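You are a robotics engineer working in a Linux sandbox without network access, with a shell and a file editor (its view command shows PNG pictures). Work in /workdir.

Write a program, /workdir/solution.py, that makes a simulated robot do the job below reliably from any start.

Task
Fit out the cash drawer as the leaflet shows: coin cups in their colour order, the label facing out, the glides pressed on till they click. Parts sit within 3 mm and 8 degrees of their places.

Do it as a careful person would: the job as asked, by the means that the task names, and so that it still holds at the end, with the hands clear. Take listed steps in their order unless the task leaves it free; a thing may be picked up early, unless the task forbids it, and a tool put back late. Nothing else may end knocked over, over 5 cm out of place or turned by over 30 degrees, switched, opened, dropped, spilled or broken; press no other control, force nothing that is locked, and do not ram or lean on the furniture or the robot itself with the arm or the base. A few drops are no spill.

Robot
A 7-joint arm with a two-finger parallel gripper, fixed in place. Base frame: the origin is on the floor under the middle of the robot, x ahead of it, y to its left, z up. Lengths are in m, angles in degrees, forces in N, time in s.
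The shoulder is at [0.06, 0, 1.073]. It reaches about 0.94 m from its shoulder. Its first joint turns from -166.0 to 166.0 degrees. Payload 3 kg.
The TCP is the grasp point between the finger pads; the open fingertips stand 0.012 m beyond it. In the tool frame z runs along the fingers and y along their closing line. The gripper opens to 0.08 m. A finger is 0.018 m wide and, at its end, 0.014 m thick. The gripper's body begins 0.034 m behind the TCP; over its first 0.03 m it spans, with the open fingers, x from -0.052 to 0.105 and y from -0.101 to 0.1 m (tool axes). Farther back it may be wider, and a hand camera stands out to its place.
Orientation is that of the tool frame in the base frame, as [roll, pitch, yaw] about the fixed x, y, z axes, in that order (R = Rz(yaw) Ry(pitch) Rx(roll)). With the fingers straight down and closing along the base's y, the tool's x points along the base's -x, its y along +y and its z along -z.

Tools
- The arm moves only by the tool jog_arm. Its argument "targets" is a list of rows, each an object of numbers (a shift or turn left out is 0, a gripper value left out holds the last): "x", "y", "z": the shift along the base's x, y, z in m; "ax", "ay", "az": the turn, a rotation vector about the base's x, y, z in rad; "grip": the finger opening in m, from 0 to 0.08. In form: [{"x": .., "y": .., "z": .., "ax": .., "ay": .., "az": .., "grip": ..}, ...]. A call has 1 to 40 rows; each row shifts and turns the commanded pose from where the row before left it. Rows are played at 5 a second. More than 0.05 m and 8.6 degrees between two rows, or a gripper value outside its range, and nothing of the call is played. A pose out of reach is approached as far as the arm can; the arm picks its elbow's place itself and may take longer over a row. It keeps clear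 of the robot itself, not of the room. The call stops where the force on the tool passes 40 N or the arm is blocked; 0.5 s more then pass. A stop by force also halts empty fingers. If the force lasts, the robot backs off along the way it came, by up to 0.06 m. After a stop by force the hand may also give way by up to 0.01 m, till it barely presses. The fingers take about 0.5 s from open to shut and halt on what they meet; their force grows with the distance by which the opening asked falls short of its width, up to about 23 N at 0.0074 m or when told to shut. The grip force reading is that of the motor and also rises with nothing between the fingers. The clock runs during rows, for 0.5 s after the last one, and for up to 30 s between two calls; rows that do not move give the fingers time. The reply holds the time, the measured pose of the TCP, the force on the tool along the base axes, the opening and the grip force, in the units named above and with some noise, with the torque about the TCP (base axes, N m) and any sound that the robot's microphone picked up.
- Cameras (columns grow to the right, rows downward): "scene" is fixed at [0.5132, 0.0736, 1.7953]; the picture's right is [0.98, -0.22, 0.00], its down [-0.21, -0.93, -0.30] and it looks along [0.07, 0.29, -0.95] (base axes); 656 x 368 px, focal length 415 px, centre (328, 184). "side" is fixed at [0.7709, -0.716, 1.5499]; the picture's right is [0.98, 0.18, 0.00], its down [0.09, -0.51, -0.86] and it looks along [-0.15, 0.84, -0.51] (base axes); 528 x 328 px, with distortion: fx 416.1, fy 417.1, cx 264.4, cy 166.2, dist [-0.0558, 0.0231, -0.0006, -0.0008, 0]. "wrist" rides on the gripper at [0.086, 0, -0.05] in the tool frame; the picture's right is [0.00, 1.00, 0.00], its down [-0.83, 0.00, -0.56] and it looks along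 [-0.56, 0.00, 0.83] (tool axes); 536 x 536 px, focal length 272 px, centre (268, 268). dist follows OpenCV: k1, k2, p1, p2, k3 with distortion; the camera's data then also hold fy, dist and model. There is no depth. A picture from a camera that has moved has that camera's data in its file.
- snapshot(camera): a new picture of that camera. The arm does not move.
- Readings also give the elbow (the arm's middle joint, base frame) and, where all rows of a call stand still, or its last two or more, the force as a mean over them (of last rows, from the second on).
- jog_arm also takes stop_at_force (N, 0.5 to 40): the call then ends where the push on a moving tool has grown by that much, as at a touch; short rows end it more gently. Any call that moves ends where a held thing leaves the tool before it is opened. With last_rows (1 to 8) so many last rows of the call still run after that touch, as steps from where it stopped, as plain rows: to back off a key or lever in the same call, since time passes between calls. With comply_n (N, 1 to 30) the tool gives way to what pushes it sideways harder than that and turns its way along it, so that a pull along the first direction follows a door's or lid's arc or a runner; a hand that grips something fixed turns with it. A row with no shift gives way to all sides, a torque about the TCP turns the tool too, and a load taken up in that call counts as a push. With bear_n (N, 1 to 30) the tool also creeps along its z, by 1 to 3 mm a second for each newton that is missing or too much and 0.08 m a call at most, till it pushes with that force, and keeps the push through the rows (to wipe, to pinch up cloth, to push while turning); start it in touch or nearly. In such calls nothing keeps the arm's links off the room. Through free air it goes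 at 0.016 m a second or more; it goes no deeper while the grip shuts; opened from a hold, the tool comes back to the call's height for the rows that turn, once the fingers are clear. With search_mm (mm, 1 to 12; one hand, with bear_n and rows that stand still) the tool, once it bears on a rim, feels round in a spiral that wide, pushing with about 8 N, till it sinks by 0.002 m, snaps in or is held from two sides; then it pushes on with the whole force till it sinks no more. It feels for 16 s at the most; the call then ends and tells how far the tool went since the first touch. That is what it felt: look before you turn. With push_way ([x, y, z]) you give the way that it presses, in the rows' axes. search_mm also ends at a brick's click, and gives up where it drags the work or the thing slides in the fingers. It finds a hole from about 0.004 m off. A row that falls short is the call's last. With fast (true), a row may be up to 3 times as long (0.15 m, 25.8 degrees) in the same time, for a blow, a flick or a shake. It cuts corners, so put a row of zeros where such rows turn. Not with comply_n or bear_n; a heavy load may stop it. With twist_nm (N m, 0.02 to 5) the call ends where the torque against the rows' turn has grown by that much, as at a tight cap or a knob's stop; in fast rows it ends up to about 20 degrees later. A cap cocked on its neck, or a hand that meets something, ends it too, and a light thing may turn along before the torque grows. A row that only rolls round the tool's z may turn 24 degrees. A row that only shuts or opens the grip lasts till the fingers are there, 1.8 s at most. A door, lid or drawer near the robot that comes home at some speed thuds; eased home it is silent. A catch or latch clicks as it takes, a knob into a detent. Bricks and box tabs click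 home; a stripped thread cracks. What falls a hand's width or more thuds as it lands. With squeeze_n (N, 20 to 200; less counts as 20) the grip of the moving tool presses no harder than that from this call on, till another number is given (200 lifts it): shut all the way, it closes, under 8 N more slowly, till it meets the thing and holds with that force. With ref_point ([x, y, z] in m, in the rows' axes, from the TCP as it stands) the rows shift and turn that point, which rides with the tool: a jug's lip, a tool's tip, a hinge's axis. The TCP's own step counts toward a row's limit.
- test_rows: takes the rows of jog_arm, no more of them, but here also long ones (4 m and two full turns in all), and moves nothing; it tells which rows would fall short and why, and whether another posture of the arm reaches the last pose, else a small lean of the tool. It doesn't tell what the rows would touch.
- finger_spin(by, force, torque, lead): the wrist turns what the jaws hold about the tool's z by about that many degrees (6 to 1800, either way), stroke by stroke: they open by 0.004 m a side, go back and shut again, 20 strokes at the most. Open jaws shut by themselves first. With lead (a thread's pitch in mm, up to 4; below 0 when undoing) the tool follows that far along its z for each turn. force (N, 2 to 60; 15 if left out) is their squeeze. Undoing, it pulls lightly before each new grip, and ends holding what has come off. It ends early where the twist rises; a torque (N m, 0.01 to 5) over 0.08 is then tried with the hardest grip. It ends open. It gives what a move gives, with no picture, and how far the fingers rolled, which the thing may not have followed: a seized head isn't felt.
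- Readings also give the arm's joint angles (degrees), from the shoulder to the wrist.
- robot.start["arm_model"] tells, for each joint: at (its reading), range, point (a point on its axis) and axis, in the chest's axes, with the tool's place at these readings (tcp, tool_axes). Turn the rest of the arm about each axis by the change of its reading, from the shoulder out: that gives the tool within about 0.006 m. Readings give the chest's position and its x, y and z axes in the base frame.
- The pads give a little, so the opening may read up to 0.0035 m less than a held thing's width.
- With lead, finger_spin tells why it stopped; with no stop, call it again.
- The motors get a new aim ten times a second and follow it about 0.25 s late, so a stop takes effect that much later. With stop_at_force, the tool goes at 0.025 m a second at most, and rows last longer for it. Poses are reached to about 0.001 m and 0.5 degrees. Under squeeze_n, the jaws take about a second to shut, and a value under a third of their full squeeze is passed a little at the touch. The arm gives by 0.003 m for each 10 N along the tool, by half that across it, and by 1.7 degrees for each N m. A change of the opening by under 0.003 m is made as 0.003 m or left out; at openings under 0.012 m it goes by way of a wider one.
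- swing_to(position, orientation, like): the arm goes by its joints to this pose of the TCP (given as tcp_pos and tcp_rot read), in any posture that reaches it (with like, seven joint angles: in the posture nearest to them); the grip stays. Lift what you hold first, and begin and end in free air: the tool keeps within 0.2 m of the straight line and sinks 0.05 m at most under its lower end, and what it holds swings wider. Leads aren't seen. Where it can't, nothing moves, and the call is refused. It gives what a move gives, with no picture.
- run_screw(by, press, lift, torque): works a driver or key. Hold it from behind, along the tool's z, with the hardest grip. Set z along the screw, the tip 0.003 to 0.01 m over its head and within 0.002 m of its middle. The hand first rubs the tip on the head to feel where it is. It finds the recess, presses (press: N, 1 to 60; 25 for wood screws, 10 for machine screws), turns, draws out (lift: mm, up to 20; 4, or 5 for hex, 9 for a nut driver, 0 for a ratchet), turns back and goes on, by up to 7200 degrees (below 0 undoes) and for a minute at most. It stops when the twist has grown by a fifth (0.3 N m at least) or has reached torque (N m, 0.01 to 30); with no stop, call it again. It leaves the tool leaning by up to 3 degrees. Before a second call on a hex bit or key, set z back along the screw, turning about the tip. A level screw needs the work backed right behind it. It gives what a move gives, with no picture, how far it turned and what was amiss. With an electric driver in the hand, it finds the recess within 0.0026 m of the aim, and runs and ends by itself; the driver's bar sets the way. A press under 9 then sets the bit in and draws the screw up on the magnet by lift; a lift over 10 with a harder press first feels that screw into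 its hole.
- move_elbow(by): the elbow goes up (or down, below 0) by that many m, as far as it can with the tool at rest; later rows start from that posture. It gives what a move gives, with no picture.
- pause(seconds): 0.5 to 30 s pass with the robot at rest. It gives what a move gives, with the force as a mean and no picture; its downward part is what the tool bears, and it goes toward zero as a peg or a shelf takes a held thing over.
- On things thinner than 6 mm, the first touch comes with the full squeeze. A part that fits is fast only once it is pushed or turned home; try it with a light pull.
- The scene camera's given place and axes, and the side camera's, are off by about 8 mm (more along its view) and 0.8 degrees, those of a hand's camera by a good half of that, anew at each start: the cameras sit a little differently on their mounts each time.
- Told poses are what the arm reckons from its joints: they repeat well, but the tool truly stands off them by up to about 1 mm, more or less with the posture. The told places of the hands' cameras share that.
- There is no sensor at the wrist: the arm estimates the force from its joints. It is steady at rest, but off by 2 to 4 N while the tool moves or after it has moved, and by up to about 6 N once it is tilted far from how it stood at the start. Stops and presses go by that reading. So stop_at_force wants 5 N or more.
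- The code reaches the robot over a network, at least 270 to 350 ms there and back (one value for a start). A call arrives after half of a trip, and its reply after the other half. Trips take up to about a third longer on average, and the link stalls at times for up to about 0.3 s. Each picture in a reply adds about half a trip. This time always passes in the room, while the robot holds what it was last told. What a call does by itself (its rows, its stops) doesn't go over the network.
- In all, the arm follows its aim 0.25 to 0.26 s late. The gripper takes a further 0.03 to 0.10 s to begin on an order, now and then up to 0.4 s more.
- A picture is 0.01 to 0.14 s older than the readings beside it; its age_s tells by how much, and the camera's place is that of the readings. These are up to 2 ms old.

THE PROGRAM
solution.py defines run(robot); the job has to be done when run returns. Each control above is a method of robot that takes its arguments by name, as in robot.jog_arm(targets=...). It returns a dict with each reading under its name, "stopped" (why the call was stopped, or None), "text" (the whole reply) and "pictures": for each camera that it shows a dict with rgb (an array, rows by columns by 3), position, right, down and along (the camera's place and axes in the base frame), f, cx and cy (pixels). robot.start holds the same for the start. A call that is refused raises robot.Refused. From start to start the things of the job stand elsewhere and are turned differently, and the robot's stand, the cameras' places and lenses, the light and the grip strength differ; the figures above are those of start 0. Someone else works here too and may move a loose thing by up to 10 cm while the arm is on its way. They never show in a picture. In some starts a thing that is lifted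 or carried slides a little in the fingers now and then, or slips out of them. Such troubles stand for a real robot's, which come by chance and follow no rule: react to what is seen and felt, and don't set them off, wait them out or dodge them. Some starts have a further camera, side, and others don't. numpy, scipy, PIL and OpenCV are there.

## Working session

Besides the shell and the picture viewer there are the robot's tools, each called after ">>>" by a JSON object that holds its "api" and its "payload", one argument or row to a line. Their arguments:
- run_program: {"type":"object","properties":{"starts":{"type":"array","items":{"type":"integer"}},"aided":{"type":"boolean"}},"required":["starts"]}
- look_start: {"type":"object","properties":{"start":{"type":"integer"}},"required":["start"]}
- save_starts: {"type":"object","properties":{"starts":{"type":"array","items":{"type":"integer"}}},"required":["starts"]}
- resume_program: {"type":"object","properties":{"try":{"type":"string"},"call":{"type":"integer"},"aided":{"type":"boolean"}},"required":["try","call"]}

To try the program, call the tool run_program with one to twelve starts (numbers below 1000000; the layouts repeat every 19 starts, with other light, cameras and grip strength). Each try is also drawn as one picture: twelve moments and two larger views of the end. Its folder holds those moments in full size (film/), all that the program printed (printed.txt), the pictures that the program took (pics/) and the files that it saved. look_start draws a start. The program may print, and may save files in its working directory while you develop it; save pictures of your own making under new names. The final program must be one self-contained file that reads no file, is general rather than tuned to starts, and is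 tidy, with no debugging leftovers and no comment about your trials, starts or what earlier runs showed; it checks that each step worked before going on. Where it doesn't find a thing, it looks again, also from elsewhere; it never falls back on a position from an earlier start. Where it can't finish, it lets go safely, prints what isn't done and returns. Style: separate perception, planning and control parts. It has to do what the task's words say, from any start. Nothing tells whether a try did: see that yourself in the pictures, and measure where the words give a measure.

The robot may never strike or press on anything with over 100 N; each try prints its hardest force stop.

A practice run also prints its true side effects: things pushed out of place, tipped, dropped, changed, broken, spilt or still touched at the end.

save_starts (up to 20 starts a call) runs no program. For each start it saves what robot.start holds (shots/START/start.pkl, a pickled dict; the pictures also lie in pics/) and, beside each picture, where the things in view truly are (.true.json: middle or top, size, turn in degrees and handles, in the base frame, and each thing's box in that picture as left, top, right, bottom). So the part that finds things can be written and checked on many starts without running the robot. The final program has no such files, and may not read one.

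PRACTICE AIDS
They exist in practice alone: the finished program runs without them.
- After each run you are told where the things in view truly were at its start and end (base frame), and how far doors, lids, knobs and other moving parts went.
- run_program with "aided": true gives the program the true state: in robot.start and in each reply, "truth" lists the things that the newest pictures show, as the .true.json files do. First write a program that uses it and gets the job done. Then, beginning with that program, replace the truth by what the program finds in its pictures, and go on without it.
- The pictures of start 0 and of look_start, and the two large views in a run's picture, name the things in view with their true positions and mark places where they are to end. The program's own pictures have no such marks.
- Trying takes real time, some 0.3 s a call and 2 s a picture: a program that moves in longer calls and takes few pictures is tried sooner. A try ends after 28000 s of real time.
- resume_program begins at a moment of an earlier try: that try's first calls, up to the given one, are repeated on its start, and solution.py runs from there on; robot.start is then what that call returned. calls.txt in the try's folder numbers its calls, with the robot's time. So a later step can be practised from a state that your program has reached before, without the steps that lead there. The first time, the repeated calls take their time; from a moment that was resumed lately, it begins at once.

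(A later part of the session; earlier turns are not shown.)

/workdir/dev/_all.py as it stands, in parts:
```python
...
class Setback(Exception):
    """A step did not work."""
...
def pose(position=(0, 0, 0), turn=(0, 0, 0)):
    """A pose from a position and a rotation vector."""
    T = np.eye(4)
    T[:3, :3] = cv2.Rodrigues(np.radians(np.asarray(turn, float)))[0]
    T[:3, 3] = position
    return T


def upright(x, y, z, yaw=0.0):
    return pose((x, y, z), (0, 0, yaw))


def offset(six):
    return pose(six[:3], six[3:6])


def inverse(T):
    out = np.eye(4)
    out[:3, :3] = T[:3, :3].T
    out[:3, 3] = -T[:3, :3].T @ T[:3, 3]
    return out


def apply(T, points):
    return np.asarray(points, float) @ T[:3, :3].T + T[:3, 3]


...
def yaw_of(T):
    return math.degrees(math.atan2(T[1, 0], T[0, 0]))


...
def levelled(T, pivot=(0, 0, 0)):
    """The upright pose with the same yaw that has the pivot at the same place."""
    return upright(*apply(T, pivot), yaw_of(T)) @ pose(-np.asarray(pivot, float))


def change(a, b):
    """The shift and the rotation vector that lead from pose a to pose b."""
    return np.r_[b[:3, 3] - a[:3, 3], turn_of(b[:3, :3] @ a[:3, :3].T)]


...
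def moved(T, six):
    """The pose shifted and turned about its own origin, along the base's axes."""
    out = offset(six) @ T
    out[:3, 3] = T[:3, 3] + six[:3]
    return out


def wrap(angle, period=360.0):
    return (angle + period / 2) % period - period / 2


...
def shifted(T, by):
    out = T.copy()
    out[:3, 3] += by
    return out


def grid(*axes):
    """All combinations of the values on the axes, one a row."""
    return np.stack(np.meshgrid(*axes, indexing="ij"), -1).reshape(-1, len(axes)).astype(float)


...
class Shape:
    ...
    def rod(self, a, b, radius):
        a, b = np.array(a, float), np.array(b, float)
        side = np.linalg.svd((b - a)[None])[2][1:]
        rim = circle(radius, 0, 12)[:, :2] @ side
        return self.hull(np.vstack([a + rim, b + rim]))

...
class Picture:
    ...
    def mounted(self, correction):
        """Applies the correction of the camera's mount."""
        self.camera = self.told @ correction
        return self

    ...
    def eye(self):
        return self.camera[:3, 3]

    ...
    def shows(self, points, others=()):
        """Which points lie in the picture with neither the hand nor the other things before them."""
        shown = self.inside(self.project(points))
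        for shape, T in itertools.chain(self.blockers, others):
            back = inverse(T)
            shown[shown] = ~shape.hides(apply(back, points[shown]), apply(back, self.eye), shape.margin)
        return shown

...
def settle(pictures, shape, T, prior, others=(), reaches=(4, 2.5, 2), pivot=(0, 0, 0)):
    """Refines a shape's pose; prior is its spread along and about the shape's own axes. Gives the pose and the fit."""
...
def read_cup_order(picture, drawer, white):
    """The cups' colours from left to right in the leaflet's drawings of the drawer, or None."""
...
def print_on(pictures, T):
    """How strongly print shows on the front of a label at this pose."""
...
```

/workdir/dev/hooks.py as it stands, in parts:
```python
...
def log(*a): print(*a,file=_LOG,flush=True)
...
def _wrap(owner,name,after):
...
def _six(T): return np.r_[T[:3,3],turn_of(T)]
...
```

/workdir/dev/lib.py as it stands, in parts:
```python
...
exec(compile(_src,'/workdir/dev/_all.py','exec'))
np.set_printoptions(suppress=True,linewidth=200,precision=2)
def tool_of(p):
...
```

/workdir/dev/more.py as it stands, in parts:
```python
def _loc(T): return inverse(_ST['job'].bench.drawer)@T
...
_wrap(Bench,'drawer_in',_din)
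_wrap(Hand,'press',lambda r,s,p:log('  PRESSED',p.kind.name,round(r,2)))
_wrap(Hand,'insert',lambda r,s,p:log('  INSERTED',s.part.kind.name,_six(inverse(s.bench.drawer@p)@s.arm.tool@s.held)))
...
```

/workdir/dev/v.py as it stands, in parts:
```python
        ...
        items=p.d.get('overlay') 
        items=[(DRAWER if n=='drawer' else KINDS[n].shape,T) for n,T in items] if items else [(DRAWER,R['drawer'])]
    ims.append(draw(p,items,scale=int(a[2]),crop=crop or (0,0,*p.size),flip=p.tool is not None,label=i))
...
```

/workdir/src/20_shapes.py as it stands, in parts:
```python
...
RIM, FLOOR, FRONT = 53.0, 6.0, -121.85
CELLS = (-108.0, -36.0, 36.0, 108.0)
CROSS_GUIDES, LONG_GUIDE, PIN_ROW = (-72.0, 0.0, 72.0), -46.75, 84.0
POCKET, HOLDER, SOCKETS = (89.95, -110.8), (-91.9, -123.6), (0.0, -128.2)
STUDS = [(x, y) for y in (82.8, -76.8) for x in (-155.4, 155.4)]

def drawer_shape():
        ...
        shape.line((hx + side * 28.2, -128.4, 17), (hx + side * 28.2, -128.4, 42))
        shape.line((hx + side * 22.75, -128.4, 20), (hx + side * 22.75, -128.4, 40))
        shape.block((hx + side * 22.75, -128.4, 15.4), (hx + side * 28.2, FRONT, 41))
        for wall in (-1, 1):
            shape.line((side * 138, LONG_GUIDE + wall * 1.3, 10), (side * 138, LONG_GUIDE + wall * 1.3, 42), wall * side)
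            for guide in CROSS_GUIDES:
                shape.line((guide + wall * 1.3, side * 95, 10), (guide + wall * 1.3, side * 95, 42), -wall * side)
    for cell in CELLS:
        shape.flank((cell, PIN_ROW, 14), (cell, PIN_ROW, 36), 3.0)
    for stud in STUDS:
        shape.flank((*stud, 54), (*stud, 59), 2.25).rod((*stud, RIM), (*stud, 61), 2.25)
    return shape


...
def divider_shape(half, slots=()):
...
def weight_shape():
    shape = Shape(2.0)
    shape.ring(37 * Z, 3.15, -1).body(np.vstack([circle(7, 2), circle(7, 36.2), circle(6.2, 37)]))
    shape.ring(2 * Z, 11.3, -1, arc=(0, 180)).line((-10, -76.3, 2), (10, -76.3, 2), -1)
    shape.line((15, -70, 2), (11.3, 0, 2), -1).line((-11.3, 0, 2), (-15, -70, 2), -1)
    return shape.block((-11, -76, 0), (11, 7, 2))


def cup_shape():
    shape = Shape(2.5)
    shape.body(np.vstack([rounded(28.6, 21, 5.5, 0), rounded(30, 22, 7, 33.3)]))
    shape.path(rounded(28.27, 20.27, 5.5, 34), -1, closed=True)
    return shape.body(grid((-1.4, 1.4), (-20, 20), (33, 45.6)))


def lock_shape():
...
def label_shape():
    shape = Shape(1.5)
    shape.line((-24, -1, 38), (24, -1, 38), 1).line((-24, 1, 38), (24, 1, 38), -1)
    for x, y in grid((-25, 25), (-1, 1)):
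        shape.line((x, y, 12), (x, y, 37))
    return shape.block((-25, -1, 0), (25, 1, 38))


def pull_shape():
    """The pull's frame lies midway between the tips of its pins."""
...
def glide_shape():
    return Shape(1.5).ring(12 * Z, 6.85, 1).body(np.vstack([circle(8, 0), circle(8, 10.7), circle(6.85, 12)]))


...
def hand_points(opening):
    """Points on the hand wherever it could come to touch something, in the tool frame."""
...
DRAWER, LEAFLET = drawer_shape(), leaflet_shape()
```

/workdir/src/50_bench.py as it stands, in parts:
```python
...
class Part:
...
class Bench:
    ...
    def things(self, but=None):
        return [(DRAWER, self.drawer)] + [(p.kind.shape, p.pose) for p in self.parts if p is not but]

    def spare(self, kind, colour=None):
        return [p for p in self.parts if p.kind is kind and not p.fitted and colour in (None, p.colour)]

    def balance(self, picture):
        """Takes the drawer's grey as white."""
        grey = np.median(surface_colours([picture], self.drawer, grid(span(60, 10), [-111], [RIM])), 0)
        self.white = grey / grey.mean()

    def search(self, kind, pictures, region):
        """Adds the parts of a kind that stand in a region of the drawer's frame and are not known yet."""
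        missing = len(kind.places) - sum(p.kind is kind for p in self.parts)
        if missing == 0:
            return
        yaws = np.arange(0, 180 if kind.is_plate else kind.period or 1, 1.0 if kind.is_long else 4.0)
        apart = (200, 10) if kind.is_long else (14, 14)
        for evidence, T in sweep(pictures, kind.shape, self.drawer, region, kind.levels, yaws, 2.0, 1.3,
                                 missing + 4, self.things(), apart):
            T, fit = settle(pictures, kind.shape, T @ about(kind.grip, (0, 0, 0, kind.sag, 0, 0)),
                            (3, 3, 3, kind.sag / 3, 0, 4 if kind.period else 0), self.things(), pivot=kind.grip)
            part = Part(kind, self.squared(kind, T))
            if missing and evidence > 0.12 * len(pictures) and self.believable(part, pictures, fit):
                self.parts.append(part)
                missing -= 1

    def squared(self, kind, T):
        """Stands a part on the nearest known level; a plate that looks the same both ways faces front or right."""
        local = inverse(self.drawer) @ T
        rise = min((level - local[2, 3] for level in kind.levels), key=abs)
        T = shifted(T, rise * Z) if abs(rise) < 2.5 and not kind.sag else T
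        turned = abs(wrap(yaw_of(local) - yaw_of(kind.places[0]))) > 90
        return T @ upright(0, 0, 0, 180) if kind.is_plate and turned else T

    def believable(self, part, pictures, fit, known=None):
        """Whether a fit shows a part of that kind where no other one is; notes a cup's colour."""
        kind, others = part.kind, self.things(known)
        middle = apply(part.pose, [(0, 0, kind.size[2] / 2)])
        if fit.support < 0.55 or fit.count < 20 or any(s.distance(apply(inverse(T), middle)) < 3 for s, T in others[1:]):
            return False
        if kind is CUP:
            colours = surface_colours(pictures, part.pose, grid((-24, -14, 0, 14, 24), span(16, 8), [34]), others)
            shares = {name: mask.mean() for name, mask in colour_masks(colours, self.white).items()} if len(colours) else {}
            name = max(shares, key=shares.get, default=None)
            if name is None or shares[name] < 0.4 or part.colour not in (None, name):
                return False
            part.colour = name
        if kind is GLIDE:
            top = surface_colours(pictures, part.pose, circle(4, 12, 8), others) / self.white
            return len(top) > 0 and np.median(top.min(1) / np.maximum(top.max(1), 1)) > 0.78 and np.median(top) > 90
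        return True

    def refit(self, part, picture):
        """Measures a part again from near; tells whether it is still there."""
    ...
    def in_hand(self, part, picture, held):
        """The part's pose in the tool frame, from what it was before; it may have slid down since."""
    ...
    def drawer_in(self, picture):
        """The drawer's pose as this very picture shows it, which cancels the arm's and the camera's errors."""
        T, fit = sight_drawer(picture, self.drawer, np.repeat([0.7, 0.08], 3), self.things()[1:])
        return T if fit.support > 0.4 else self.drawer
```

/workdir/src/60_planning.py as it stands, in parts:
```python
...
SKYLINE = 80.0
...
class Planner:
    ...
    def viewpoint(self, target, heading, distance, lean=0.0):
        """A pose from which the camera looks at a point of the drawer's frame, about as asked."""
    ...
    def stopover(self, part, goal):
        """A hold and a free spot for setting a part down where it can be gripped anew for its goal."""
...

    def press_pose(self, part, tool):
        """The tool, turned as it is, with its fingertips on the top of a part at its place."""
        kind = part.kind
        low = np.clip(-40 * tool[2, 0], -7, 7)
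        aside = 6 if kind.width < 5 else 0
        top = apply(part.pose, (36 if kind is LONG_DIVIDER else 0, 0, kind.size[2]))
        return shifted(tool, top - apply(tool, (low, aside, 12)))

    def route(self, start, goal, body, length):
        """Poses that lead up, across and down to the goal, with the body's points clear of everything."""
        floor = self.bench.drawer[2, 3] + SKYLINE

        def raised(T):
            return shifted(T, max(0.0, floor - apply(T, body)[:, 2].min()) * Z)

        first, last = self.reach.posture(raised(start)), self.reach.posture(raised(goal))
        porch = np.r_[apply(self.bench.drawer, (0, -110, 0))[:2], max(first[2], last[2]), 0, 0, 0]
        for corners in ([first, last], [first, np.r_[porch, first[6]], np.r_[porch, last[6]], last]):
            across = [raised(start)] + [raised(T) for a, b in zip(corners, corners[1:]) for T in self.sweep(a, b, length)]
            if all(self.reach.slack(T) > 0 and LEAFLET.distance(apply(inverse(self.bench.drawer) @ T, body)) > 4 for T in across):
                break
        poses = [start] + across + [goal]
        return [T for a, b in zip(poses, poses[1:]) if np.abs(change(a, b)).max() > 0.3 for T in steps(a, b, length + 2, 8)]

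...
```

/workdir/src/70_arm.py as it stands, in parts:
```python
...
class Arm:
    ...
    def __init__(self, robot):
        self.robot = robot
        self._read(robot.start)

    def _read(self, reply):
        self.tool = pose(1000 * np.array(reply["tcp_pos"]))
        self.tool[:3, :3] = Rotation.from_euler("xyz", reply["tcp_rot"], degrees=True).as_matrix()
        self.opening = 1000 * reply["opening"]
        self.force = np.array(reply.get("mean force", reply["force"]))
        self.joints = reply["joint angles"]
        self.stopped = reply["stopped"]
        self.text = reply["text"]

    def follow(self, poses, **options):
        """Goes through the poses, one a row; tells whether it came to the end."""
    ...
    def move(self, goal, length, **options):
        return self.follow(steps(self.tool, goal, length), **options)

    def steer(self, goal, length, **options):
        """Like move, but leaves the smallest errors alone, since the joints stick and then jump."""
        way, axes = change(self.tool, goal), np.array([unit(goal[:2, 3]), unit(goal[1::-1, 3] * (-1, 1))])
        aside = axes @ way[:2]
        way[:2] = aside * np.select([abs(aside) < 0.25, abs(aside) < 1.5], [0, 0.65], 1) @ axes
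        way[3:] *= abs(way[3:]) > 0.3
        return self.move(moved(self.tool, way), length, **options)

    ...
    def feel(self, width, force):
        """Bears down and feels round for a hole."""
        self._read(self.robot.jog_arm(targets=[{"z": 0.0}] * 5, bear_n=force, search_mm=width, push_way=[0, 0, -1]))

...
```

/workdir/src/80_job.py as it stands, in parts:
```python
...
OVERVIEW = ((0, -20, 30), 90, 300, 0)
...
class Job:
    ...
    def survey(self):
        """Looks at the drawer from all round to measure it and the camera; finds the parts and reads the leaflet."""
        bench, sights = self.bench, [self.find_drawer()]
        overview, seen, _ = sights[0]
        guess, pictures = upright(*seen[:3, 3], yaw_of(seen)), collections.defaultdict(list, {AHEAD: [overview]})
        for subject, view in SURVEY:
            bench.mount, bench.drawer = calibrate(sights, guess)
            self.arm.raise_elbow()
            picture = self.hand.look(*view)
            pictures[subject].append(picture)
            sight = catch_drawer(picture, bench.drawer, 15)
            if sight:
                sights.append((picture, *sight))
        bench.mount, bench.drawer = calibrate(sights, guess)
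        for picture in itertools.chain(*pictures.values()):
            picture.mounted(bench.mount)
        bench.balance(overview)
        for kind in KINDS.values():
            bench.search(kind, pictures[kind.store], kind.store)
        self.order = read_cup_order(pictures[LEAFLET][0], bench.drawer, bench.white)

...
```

View /workdir/view/a.png

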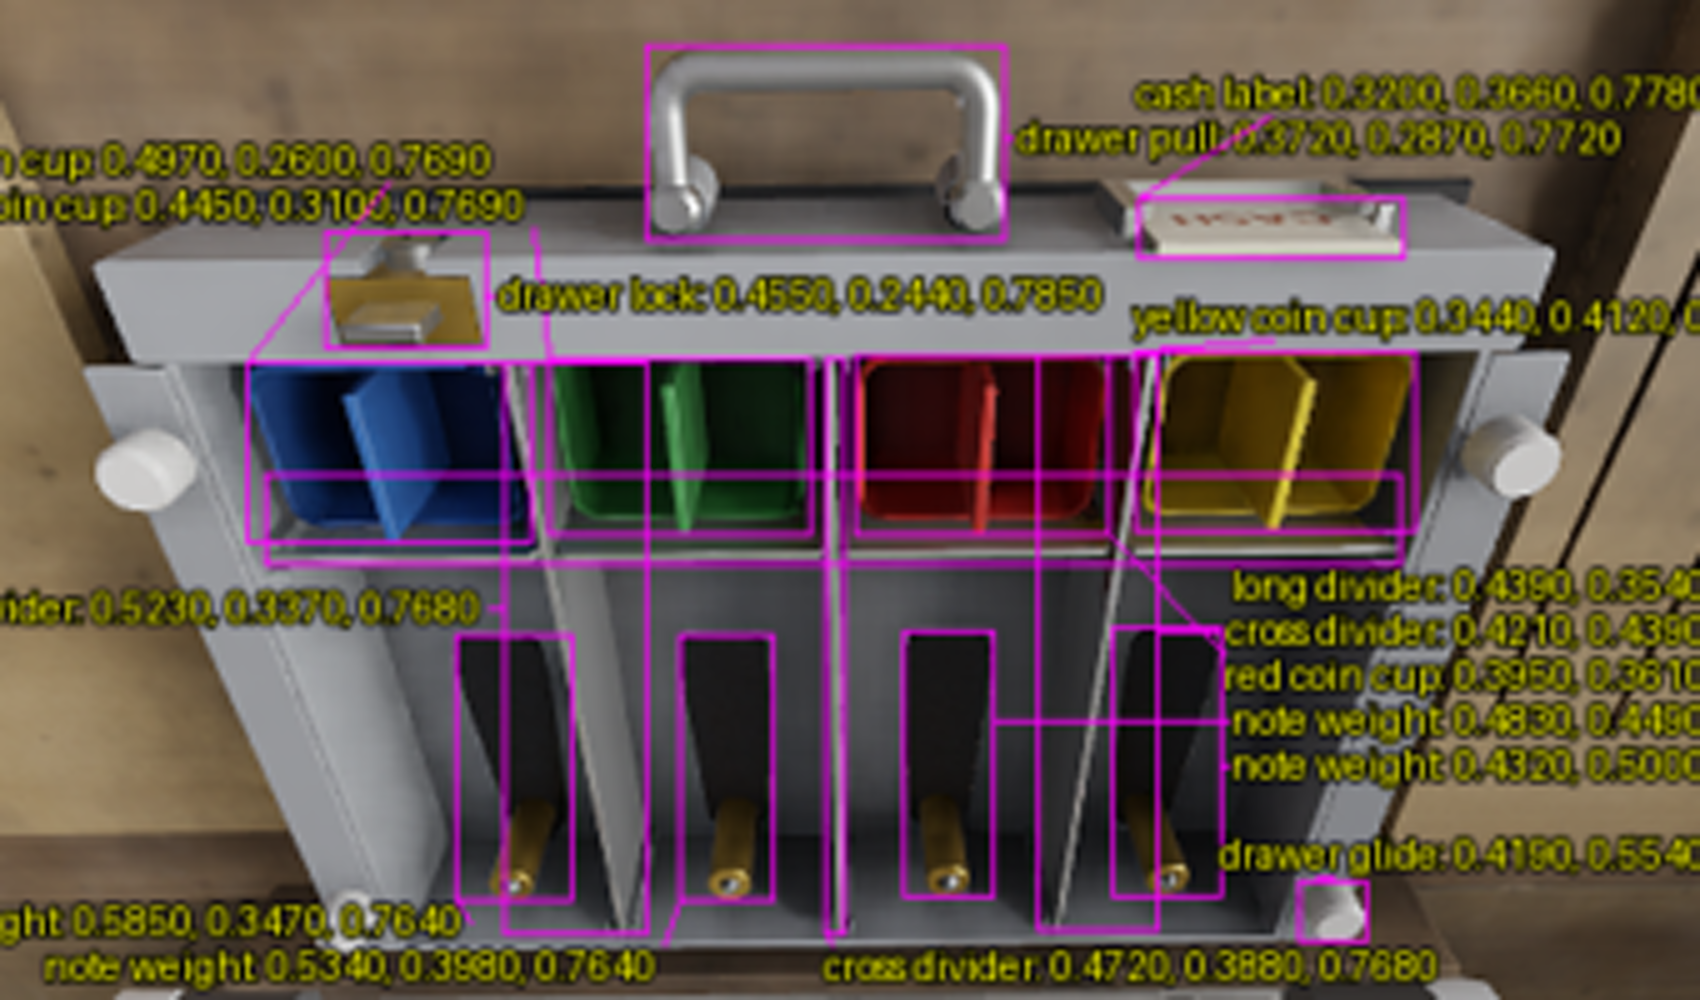

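```bash
cd /workdir
cat > src/25_kinds.py <<'P'
@dataclasses.dataclass(eq=False)
class Kind:
    """A kind of part: how it looks, where the kit keeps it, how it is held and how it is fitted."""

    name: str
    shape: Shape
    store: tuple         # the side of the drawer on which its board lies: x0, x1, y0, y1
    levels: tuple        # the heights at which its foot may stand
    period: float        # the turn after which it is the same again; 0 if it is round
    places: list         # its places in the drawer
    grip: tuple          # the point by which it is held
    headings: tuple      # the ways that the hand may face there
    width: float         # its width between the fingers
    tips: float          # the fingertips stay above this height on it
    sway: tuple          # how far it may be turned in the hand, about the tool's axes
    mouth: float         # the height of its foot at which it enters its place
    play: float          # how well it has to be lined up there
    entered: float       # the height of its foot below which it may be let go
    push: float = 0.0    # the force with which it is pressed home; 0 if it just stands there
    crown: tuple = ()    # the point at which it is pressed
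    sag: float = 0.0     # how far it leans about its x on its board

    @property
    def corners(self):
        return np.vstack(self.shape.corners)

    @property
    def size(self):
        return np.ptp(self.corners, axis=0)

    @property
    def opening(self):
        return min(80.0, max(self.width + 10, 15))

    @property
    def is_plate(self):
        return self.size[1] < 3

    @property
    def is_long(self):
        return self.size[0] > 150

    def grasped(self, opening):
        return max(0.35 * self.width, self.width - 4) < opening < self.width + 2

    def lowest(self, place):
        """The height to which the hand lowers its foot; the fingers on the label end over the drawer's front."""
        return RIM + 13.5 - self.grip[2] if self is LABEL else place[2, 3] - 1.5


LEFT, RIGHT, AHEAD = (-480, -170, -270, 170), (175, 440, -270, 150), (-170, 170, -250, -145)
IN_SLOT, LOOSE, ALL_ROUND = (5,), (0, 6, 12, 18), tuple(range(0, 360, 10))
SLOT_DEPTH = 13.0

LONG_DIVIDER = Kind(
    "long divider", divider_shape(142, CROSS_GUIDES), LEFT, IN_SLOT, 180, [upright(0, LONG_GUIDE, FLOOR)],
    grip=(0, 0, 36), headings=(0, 180), width=2, tips=16, sway=(0.15, 0.3, 0.1),
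    mouth=RIM, play=0.5, entered=17, push=10, crown=(36, 0, 44))
CROSS_DIVIDER = Kind(
    "cross divider", divider_shape(99), LEFT, IN_SLOT, 360, [upright(x, 0, FLOOR, 90) for x in CROSS_GUIDES],
    grip=(-20, 0, 36), headings=(0,), width=2, tips=16, sway=(0.15, 0.3, 0.1),
    mouth=RIM, play=0.5, entered=17, push=10, crown=(0, 0, 44))
WEIGHT = Kind(
    "note weight", weight_shape(), RIGHT, LOOSE, 360, [upright(x, PIN_ROW, FLOOR) for x in CELLS],
    grip=(0, 0, 31), headings=ALL_ROUND, width=14, tips=5, sway=(0.3, 2, 3),
    mouth=45, play=0.5, entered=20)
CUP = Kind(
    "coin cup", cup_shape(), RIGHT, LOOSE, 180, [upright(x, -73.75, FLOOR) for x in CELLS],
    grip=(0, 0, 38), headings=(90, 270), width=3, tips=15, sway=(0.3, 2, 0.3),
    mouth=RIM, play=0.6, entered=17)
LOCK = Kind(
    "lock", lock_shape(), AHEAD, IN_SLOT, 360, [upright(*POCKET, 23)],
    grip=(0, 0, 42), headings=(0, 180), width=3.6, tips=31, sway=(0.2, 0.7, 0.2),
    mouth=RIM, play=0.3, entered=40, push=20, crown=(0, 0, 44))
LABEL = Kind(
    "label", label_shape(), AHEAD, IN_SLOT, 360, [upright(*HOLDER, 18.6)],
    grip=(0, 0, 35), headings=(0, 180), width=2, tips=20, sway=(0.2, 0.5, 0.2),
    mouth=RIM, play=0.35, entered=36.5, push=10, crown=(0, 0, 38))
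PULL = Kind(
    "pull", pull_shape(), AHEAD, IN_SLOT, 360, [upright(*SOCKETS, 17.15)],
    grip=(0, -16.5, 25), headings=(90,), width=71.8, tips=14.5, sway=(1, 2, 0.5),
    mouth=37.2, play=0.4, entered=28, push=20, crown=(0, -6, 29.25), sag=3)
GLIDE = Kind(
    "glide", glide_shape(), LEFT, LOOSE, 0, [upright(*stud, RIM) for stud in STUDS],
    grip=(0, 0, 12), headings=ALL_ROUND, width=16, tips=1.3, sway=(0.3, 1.5, 0.01),
    mouth=61, play=0.45, entered=57.5, push=32, crown=(0, 0, 12))
KINDS = (LONG_DIVIDER, CROSS_DIVIDER, WEIGHT, CUP, LOCK, LABEL, PULL, GLIDE)
P
python - <<'P'
def sub(f,a,b):
    s=open(f).read(); assert s.count(a)>=1,(f,a); open(f,'w').write(s.replace(a,b))
S='src/20_shapes.py'
sub(S,'for y in (82.8, -76.8) for x in (-155.4, 155.4)','for y in (80.1, -76.8) for x in (-155.1, 155.1)')
sub(S,'(cell, PIN_ROW, 36), 3.0)','(cell, PIN_ROW, 40), 2.95)')
sub(S,'(*stud, 59), 2.25).rod((*stud, RIM), (*stud, 61), 2.25)','(*stud, 59), 2.4).rod((*stud, RIM), (*stud, 61), 2.3)')
P='src/60_planning.py'
s=open(P).read(); a=s.index('    def press_pose'); b=s.index('    def route')
s=s[:a]+'''    def press_pose(self, part, tool):
        """The tool, turned as it is, with its fingertips on a part's crown; a thin edge gets one fingertip."""
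        low = np.clip(-40 * tool[2, 0], -7, 7)
        aside = 6 if part.kind.width < 5 else 0
        return shifted(tool, apply(part.pose, part.kind.crown) - apply(tool, (low, aside, 12)))

'''+s[b:]
open(P,'w').write(s)
A='src/70_arm.py'
sub(A,'''        self.text = reply["text"]
''','''        self.clicks += "heard:" in reply["text"] and any(sound in reply["text"].split("heard:")[1] for sound in ("snap", "click"))
''')
sub(A,'''        self.robot = robot
''','''        self.robot, self.clicks = robot, 0
''')
B='src/50_bench.py'
sub(B,'''        missing = len(kind.places) - sum(p.kind is kind for p in self.parts)
''','''        missing = self.missing(kind)
''')
sub(B,'''    def balance(self''','''    def missing(self, kind):
        return len(kind.places) - sum(p.kind is kind for p in self.parts)

    def balance(self''')
sub(B,'''            part = Part(kind, self.squared(kind, T))
''','''            part = Part(kind, self.squared(kind, T, pictures))
''')
s=open(B).read(); a=s.index('    def squared'); b=s.index('    def believable')
s=s[:a]+'''    def review(self, pictures, region):
        """Forgets the spare parts that the pictures should show and don't, and looks for all that are missing."""
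        for part in [p for p in self.parts if not p.fitted and p.kind.levels is LOOSE]:
            others = self.things(part)
            if all(picture.shows(apply(part.pose, part.kind.corners), others).mean() > 0.7 for picture in pictures):
                _, fit = settle(pictures, part.kind.shape, part.pose, (1, 1, 0.5, 0, 0, 1), others)
                if not self.believable(part, pictures, fit, part):
                    self.parts.remove(part)
        for kind in KINDS:
            self.search(kind, pictures, region)

    def squared(self, kind, T, pictures):
        """Stands a part on the nearest known level, and tells a plate's front from its back."""
        local = inverse(self.drawer) @ T
        rise = min((level - local[2, 3] for level in kind.levels), key=abs)
        T = shifted(T, rise * Z) if abs(rise) < 2.5 and not kind.sag else T
        about_face = upright(0, 0, 0, 180)
        if kind.is_plate and abs(wrap(yaw_of(local) - yaw_of(kind.places[0]))) > 90:
            T = T @ about_face
        if kind is LABEL and print_on(pictures, T @ about_face) > max(0.06, 2 * print_on(pictures, T)):
            T = T @ about_face
        return T

'''+s[b:]
open(B,'w').write(s)
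P
cat > src/75_hand.py <<'P'
# ----------------------------------------------------------------------------
# Control: taking, carrying, fitting and pressing a part
# ----------------------------------------------------------------------------

TOUCH = 8.0
HOVER = 55.0


class Hand:
    """The arm among the things on the bench, with the part that it holds."""

    def __init__(self, arm, planner):
        self.arm, self.planner, self.bench = arm, planner, planner.bench
        self.part = self.held = self.origin = None

    def travel(self, goal):
        body = hand_points(round(self.arm.opening))
        if self.part:
            body = np.vstack([body, apply(self.held, self.part.kind.corners)])
        if not self.arm.follow(self.planner.route(self.arm.tool, goal, body, 20 if self.part else 40)):
            raise Setback("the arm was stopped on its way")

    def rise(self, by, length=8):
        return self.arm.move(shifted(self.arm.tool, by * Z), length)

    def sink(self, by):
        return self.arm.move(shifted(self.arm.tool, -max(by, 0.0) * Z), 1.5, stop_at_force=TOUCH)

    def approach(self, goal, heights):
        """Comes down to these heights over the goal, one after the other; False at a touch."""
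        for height in heights:
            stage = shifted(goal, height * Z)
            if not self.arm.steer(stage, np.clip((self.arm.tool[2, 3] - stage[2, 3]) / 4, 1.0, 5.0), stop_at_force=TOUCH):
                return False
        return True

    def line_up(self, goal, within):
        """Backs off and comes in again till the tool stands right at the goal; False at a touch."""
        arm, away = self.arm, self.bench.drawer[:3, :3] @ (3, -1.5, 4)
        for _ in range(8):
            error = change(arm.tool, goal)
            if np.linalg.norm(error[:2]) < within and abs(error[3:]).max() < 0.45:
                break
            aim = moved(arm.tool, error * 0.5)
            if not arm.follow([shifted(aim, away), shifted(aim, away), aim], stop_at_force=TOUCH):
                return False
        return True

    def picture(self):
        return self.arm.picture().mounted(self.bench.mount)

    def look(self, *view):
        self.travel(self.planner.viewpoint(*view))
        self.arm.grip(80)
        return self.picture()

    def sight(self, part, grip):
        """Hovers over a part and measures it; tells whether it stands about as was thought."""
        kind = part.kind
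        before = levelled(part.pose, kind.grip) @ grip
        self.travel(shifted(before, HOVER * Z) @ pose(57 * X * (kind is LONG_DIVIDER)))
        self.arm.grip(kind.opening)
        if not self.bench.refit(part, self.picture()):
            raise Setback(f"the {kind.name} is not where it was")
        return abs(change(before, levelled(part.pose, kind.grip) @ grip)).max() < 5

    def take(self, part, grip):
        arm, kind = self.arm, part.kind
        if not self.approach(levelled(part.pose, kind.grip) @ grip, (26, 16, 6, 0)):
            raise Setback(f"the fingers met something over the {kind.name}")
        arm.grip(0)
        if not kind.grasped(arm.opening):
            arm.grip(kind.opening)
            raise Setback(f"the fingers missed the {kind.name}")
        miss = change(np.eye(4), inverse(arm.tool) @ part.pose @ grip)
        self.part, self.origin, self.held = part, part.pose, offset(miss * (1, 0, 1, 0, 1, 0)) @ inverse(grip)
        if not self.rise(20, 4):
            raise Setback(f"the {kind.name} did not come up")

    def holding(self):
        if self.part and not self.part.kind.grasped(self.arm.opening):
            self.part = None
        return self.part is not None

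    def height(self):
        """The height of the held part's foot in the drawer's frame."""
        return (self.arm.tool @ self.held)[2, 3] - self.bench.drawer[2, 3]

    def measure(self):
        """Looks at the held part and the drawer together; gives the drawer's pose."""
        part, picture = self.part, self.picture()
        if not self.holding():
            raise Setback(f"the {part.kind.name} slipped out")
        if not part.kind.is_long:
            self.held = self.bench.in_hand(part, picture, self.held)
        part.pose = picture.tool @ self.held
        return self.bench.drawer_in(picture)

    def insert(self, place):
        """Lowers the held part into a place of the drawer's frame."""
        kind = self.part.kind
        entry = shifted(place, (kind.mouth - place[2, 3]) * Z)
        for attempt in range(4):
            self.travel(self.bench.drawer @ shifted(entry, (max(0.0, RIM - kind.mouth) + 14) * Z) @ inverse(self.held))
            mouth = self.measure() @ entry @ inverse(self.held)
            if self.approach(mouth, (7, 2)) and self.line_up(shifted(mouth, 2 * Z), kind.play):
                self.sink(self.height() - kind.lowest(place))
            if self.height() > kind.entered and attempt and not kind.is_long:
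                self.arm.feel(1.0 + attempt, 10)
                self.sink(self.height() - kind.lowest(place))
            if not self.holding():
                raise Setback(f"the {kind.name} slipped out")
            if self.height() < kind.entered:
                return
            self.rise(kind.mouth + 6 - self.height(), 3)
        raise Setback(f"the {kind.name} does not go in")

    def set_down(self, spot):
        """Stands the held part at a pose on a board."""
        self.travel(shifted(spot, 30 * Z) @ inverse(self.held))
        self.measure()
        goal = spot @ inverse(self.held)
        if self.approach(goal, (22, 16)) and self.line_up(shifted(goal, 16 * Z), 0.5):
            self.sink(19)
        self.release(spot)

    def release(self, at):
        self.arm.grip(self.part.kind.opening)
        self.part.pose, self.part = at, None

    def press(self, part, force):
        """Presses on a part with the fingertips; gives how far it then stands above its place."""
        arm, tool = self.arm, self.planner.press_pose(part, self.arm.tool)
        self.rise(tool[2, 3] + 18 - arm.tool[2, 3])
        arm.grip(50 if part.kind is PULL else 0)
        arm.move(shifted(tool, 18 * Z), 8)
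        arm.steer(shifted(tool, -(force / 2 + 4) * Z), 1.2, stop_at_force=force)
        proud = arm.tool[2, 3] - tool[2, 3] - 0.8
        self.rise(25)
        return proud

    def withdraw(self):
        """Puts back what it holds, and comes up clear of everything."""
        if self.holding():
            self.set_down(self.origin)
        self.rise(max(0.0, self.bench.drawer[2, 3] + SKYLINE + 30 - self.arm.tool[2, 3]))
P
python - <<'P'
s=open('/workdir/src/80_job.py').read(); a=s.index('        for kind in KINDS.values():\n            bench.search')
s=s[:a]+'''        for kind in KINDS:
            bench.search(kind, pictures[kind.store], kind.store)
        self.order = read_cup_order(pictures[LEAFLET][0], bench.drawer, bench.white)

    def read_leaflet(self):
        """Looks at the leaflet from other sides till the cups' order is clear."""
        for x, distance in ((130, 170), (0, 200), (-120, 190), (60, 300)):
            if self.order is None:
                picture = self.hand.look((x, 160, 80), 90, distance, 25)
                self.order = read_cup_order(picture, self.bench.drawer, self.bench.white)
        if self.order is None:
            raise Setback("the cups' order could not be read")

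    def find(self, kind, colour):
        """The nearest spare part of a kind; if none is known, it is looked for on its board and then all round."""
        home = np.reshape(kind.store, (2, 2)).mean(1)
        spots = [home, *sorted(grid((-300, 0, 300), (-150, 40)), key=lambda spot: np.linalg.norm(spot - home))]
        for x, y in spots:
            if not self.bench.spare(kind, colour):
                pictures = [self.hand.look((x, y, 20), heading, 280, -15) for heading in (90, 10 if x > 0 else 180)]
                self.bench.review(pictures, (x - 220, x + 220, y - 220, y + 220))
        if not self.bench.spare(kind, colour):
            raise Setback(f"no {kind.name} was found")
        return min(self.bench.spare(kind, colour), key=lambda part: np.linalg.norm(part.pose[:3, 3] - self.reach.shoulder))

    def fetch(self, part, goal):
        """Takes a part so that it can be put at the goal, by way of a stopover if need be; gives the goal as turned."""
        for _ in range(5):
            hold = self.planner.hold(part, part.pose, goal)
            grip, target = hold or self.planner.stopover(part, goal)
            if self.hand.sight(part, grip):
                self.hand.take(part, grip)
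                self.bench.vacate(part)
                if hold:
                    return target
                self.hand.set_down(target)
        raise Setback(f"the {part.kind.name} could not be taken")

    def secure(self, part, goal, clicks):
        """Presses a part home or looks how it stands; tells whether it is in its place."""
        hand, kind = self.hand, part.kind
        if not kind.push:
            hand.rise(HOVER)
            picture = hand.picture()
            if not self.bench.refit(part, picture):
                return False
            error = change(self.bench.drawer_in(picture) @ inverse(self.bench.drawer) @ goal, part.pose)
            return np.linalg.norm(error[:3]) < 2.2 and np.linalg.norm(error[3:]) < 5
        for force in (kind.push, kind.push + 5, 38):
            proud = hand.press(part, force)
            if abs(proud) < 1.8 and (kind is not GLIDE or self.arm.clicks > clicks):
                return True
            if proud < -1.8:
                break
        return abs(proud) < 0.7

    def fit(self, kind, place, colour):
        """Fits one part, and starts over if that goes wrong."""
        for tries_left in range(4, -1, -1):
            part = self.find(kind, colour)
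            try:
                goal = self.fetch(part, self.bench.drawer @ place)
                clicks = self.arm.clicks
                self.hand.insert(inverse(self.bench.drawer) @ goal)
                self.hand.release(goal)
                part.fitted = self.secure(part, goal, clicks)
                if part.fitted:
                    return
            except Setback:
                if not tries_left:
                    raise
                self.hand.withdraw()
                self.bench.forget(kind)
        raise Setback(f"the {kind.name} does not sit in its place")

    def run(self):
        self.survey()
        self.read_leaflet()
        for kind in KINDS:
            for i, place in enumerate(kind.places):
                self.fit(kind, place, self.order[i] if kind is CUP else None)
        self.hand.look(*OVERVIEW)


def run(robot):
    Job(robot).run()
'''
open('/workdir/src/80_job.py','w').write(s)
def sub(f,a,b):
    s=open(f).read(); assert s.count(a)>=1,(f,a); open(f,'w').write(s.replace(a,b))
sub('/workdir/src/50_bench.py','''    def balance(self''','''    def vacate(self, part):
        """Notes the spot on a board that a part leaves free."""
        if (part.kind.levels is LOOSE or part.kind.is_long) and DRAWER.distance(apply(inverse(self.drawer), [part.pose[:3, 3]])) > 30:
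            self.spots.append(part.pose[:3, 3] + SLOT_DEPTH * Z * part.kind.is_long)

    def forget(self, kind):
        self.parts = [p for p in self.parts if p.fitted or p.kind is not kind]

    def balance(self''')
sub('/workdir/dev/more.py',"_wrap(Hand,'press',lambda r,s,p:log('  PRESSED',p.kind.name,round(r,2)))","_wrap(Hand,'press',lambda r,s,p,f:log('  PRESSED',p.kind.name,f,round(r,2)))\n_wrap(Job,'secure',lambda r,s,p,g,c:log('  SECURE',p.kind.name,r,_six(inverse(g)@p.pose)))\nfor _n in ('travel','sight','measure','set_down'): _wrap(Hand,_n,lambda *a:0)\n_wrap(Job,'fetch',lambda *a:0)\n_wrap(Hand,'set_down',lambda r,s,T:log('  SET DOWN',_six(_loc(T))))\n_wrap(Bench,'review',lambda r,s,*a:log('  REVIEW',[(p.kind.name,_loc(p.pose)[:3,3].round().tolist()) for p in s.parts if not p.fitted]))")
sub('/workdir/dev/lib.py',"np.set_printoptions","KIND={k.name:k for k in KINDS}\nnp.set_printoptions")
sub('/workdir/dev/v.py',"KINDS[n]","KIND[n]")
P
dev/build.sh
```

```text
1594 lines
```

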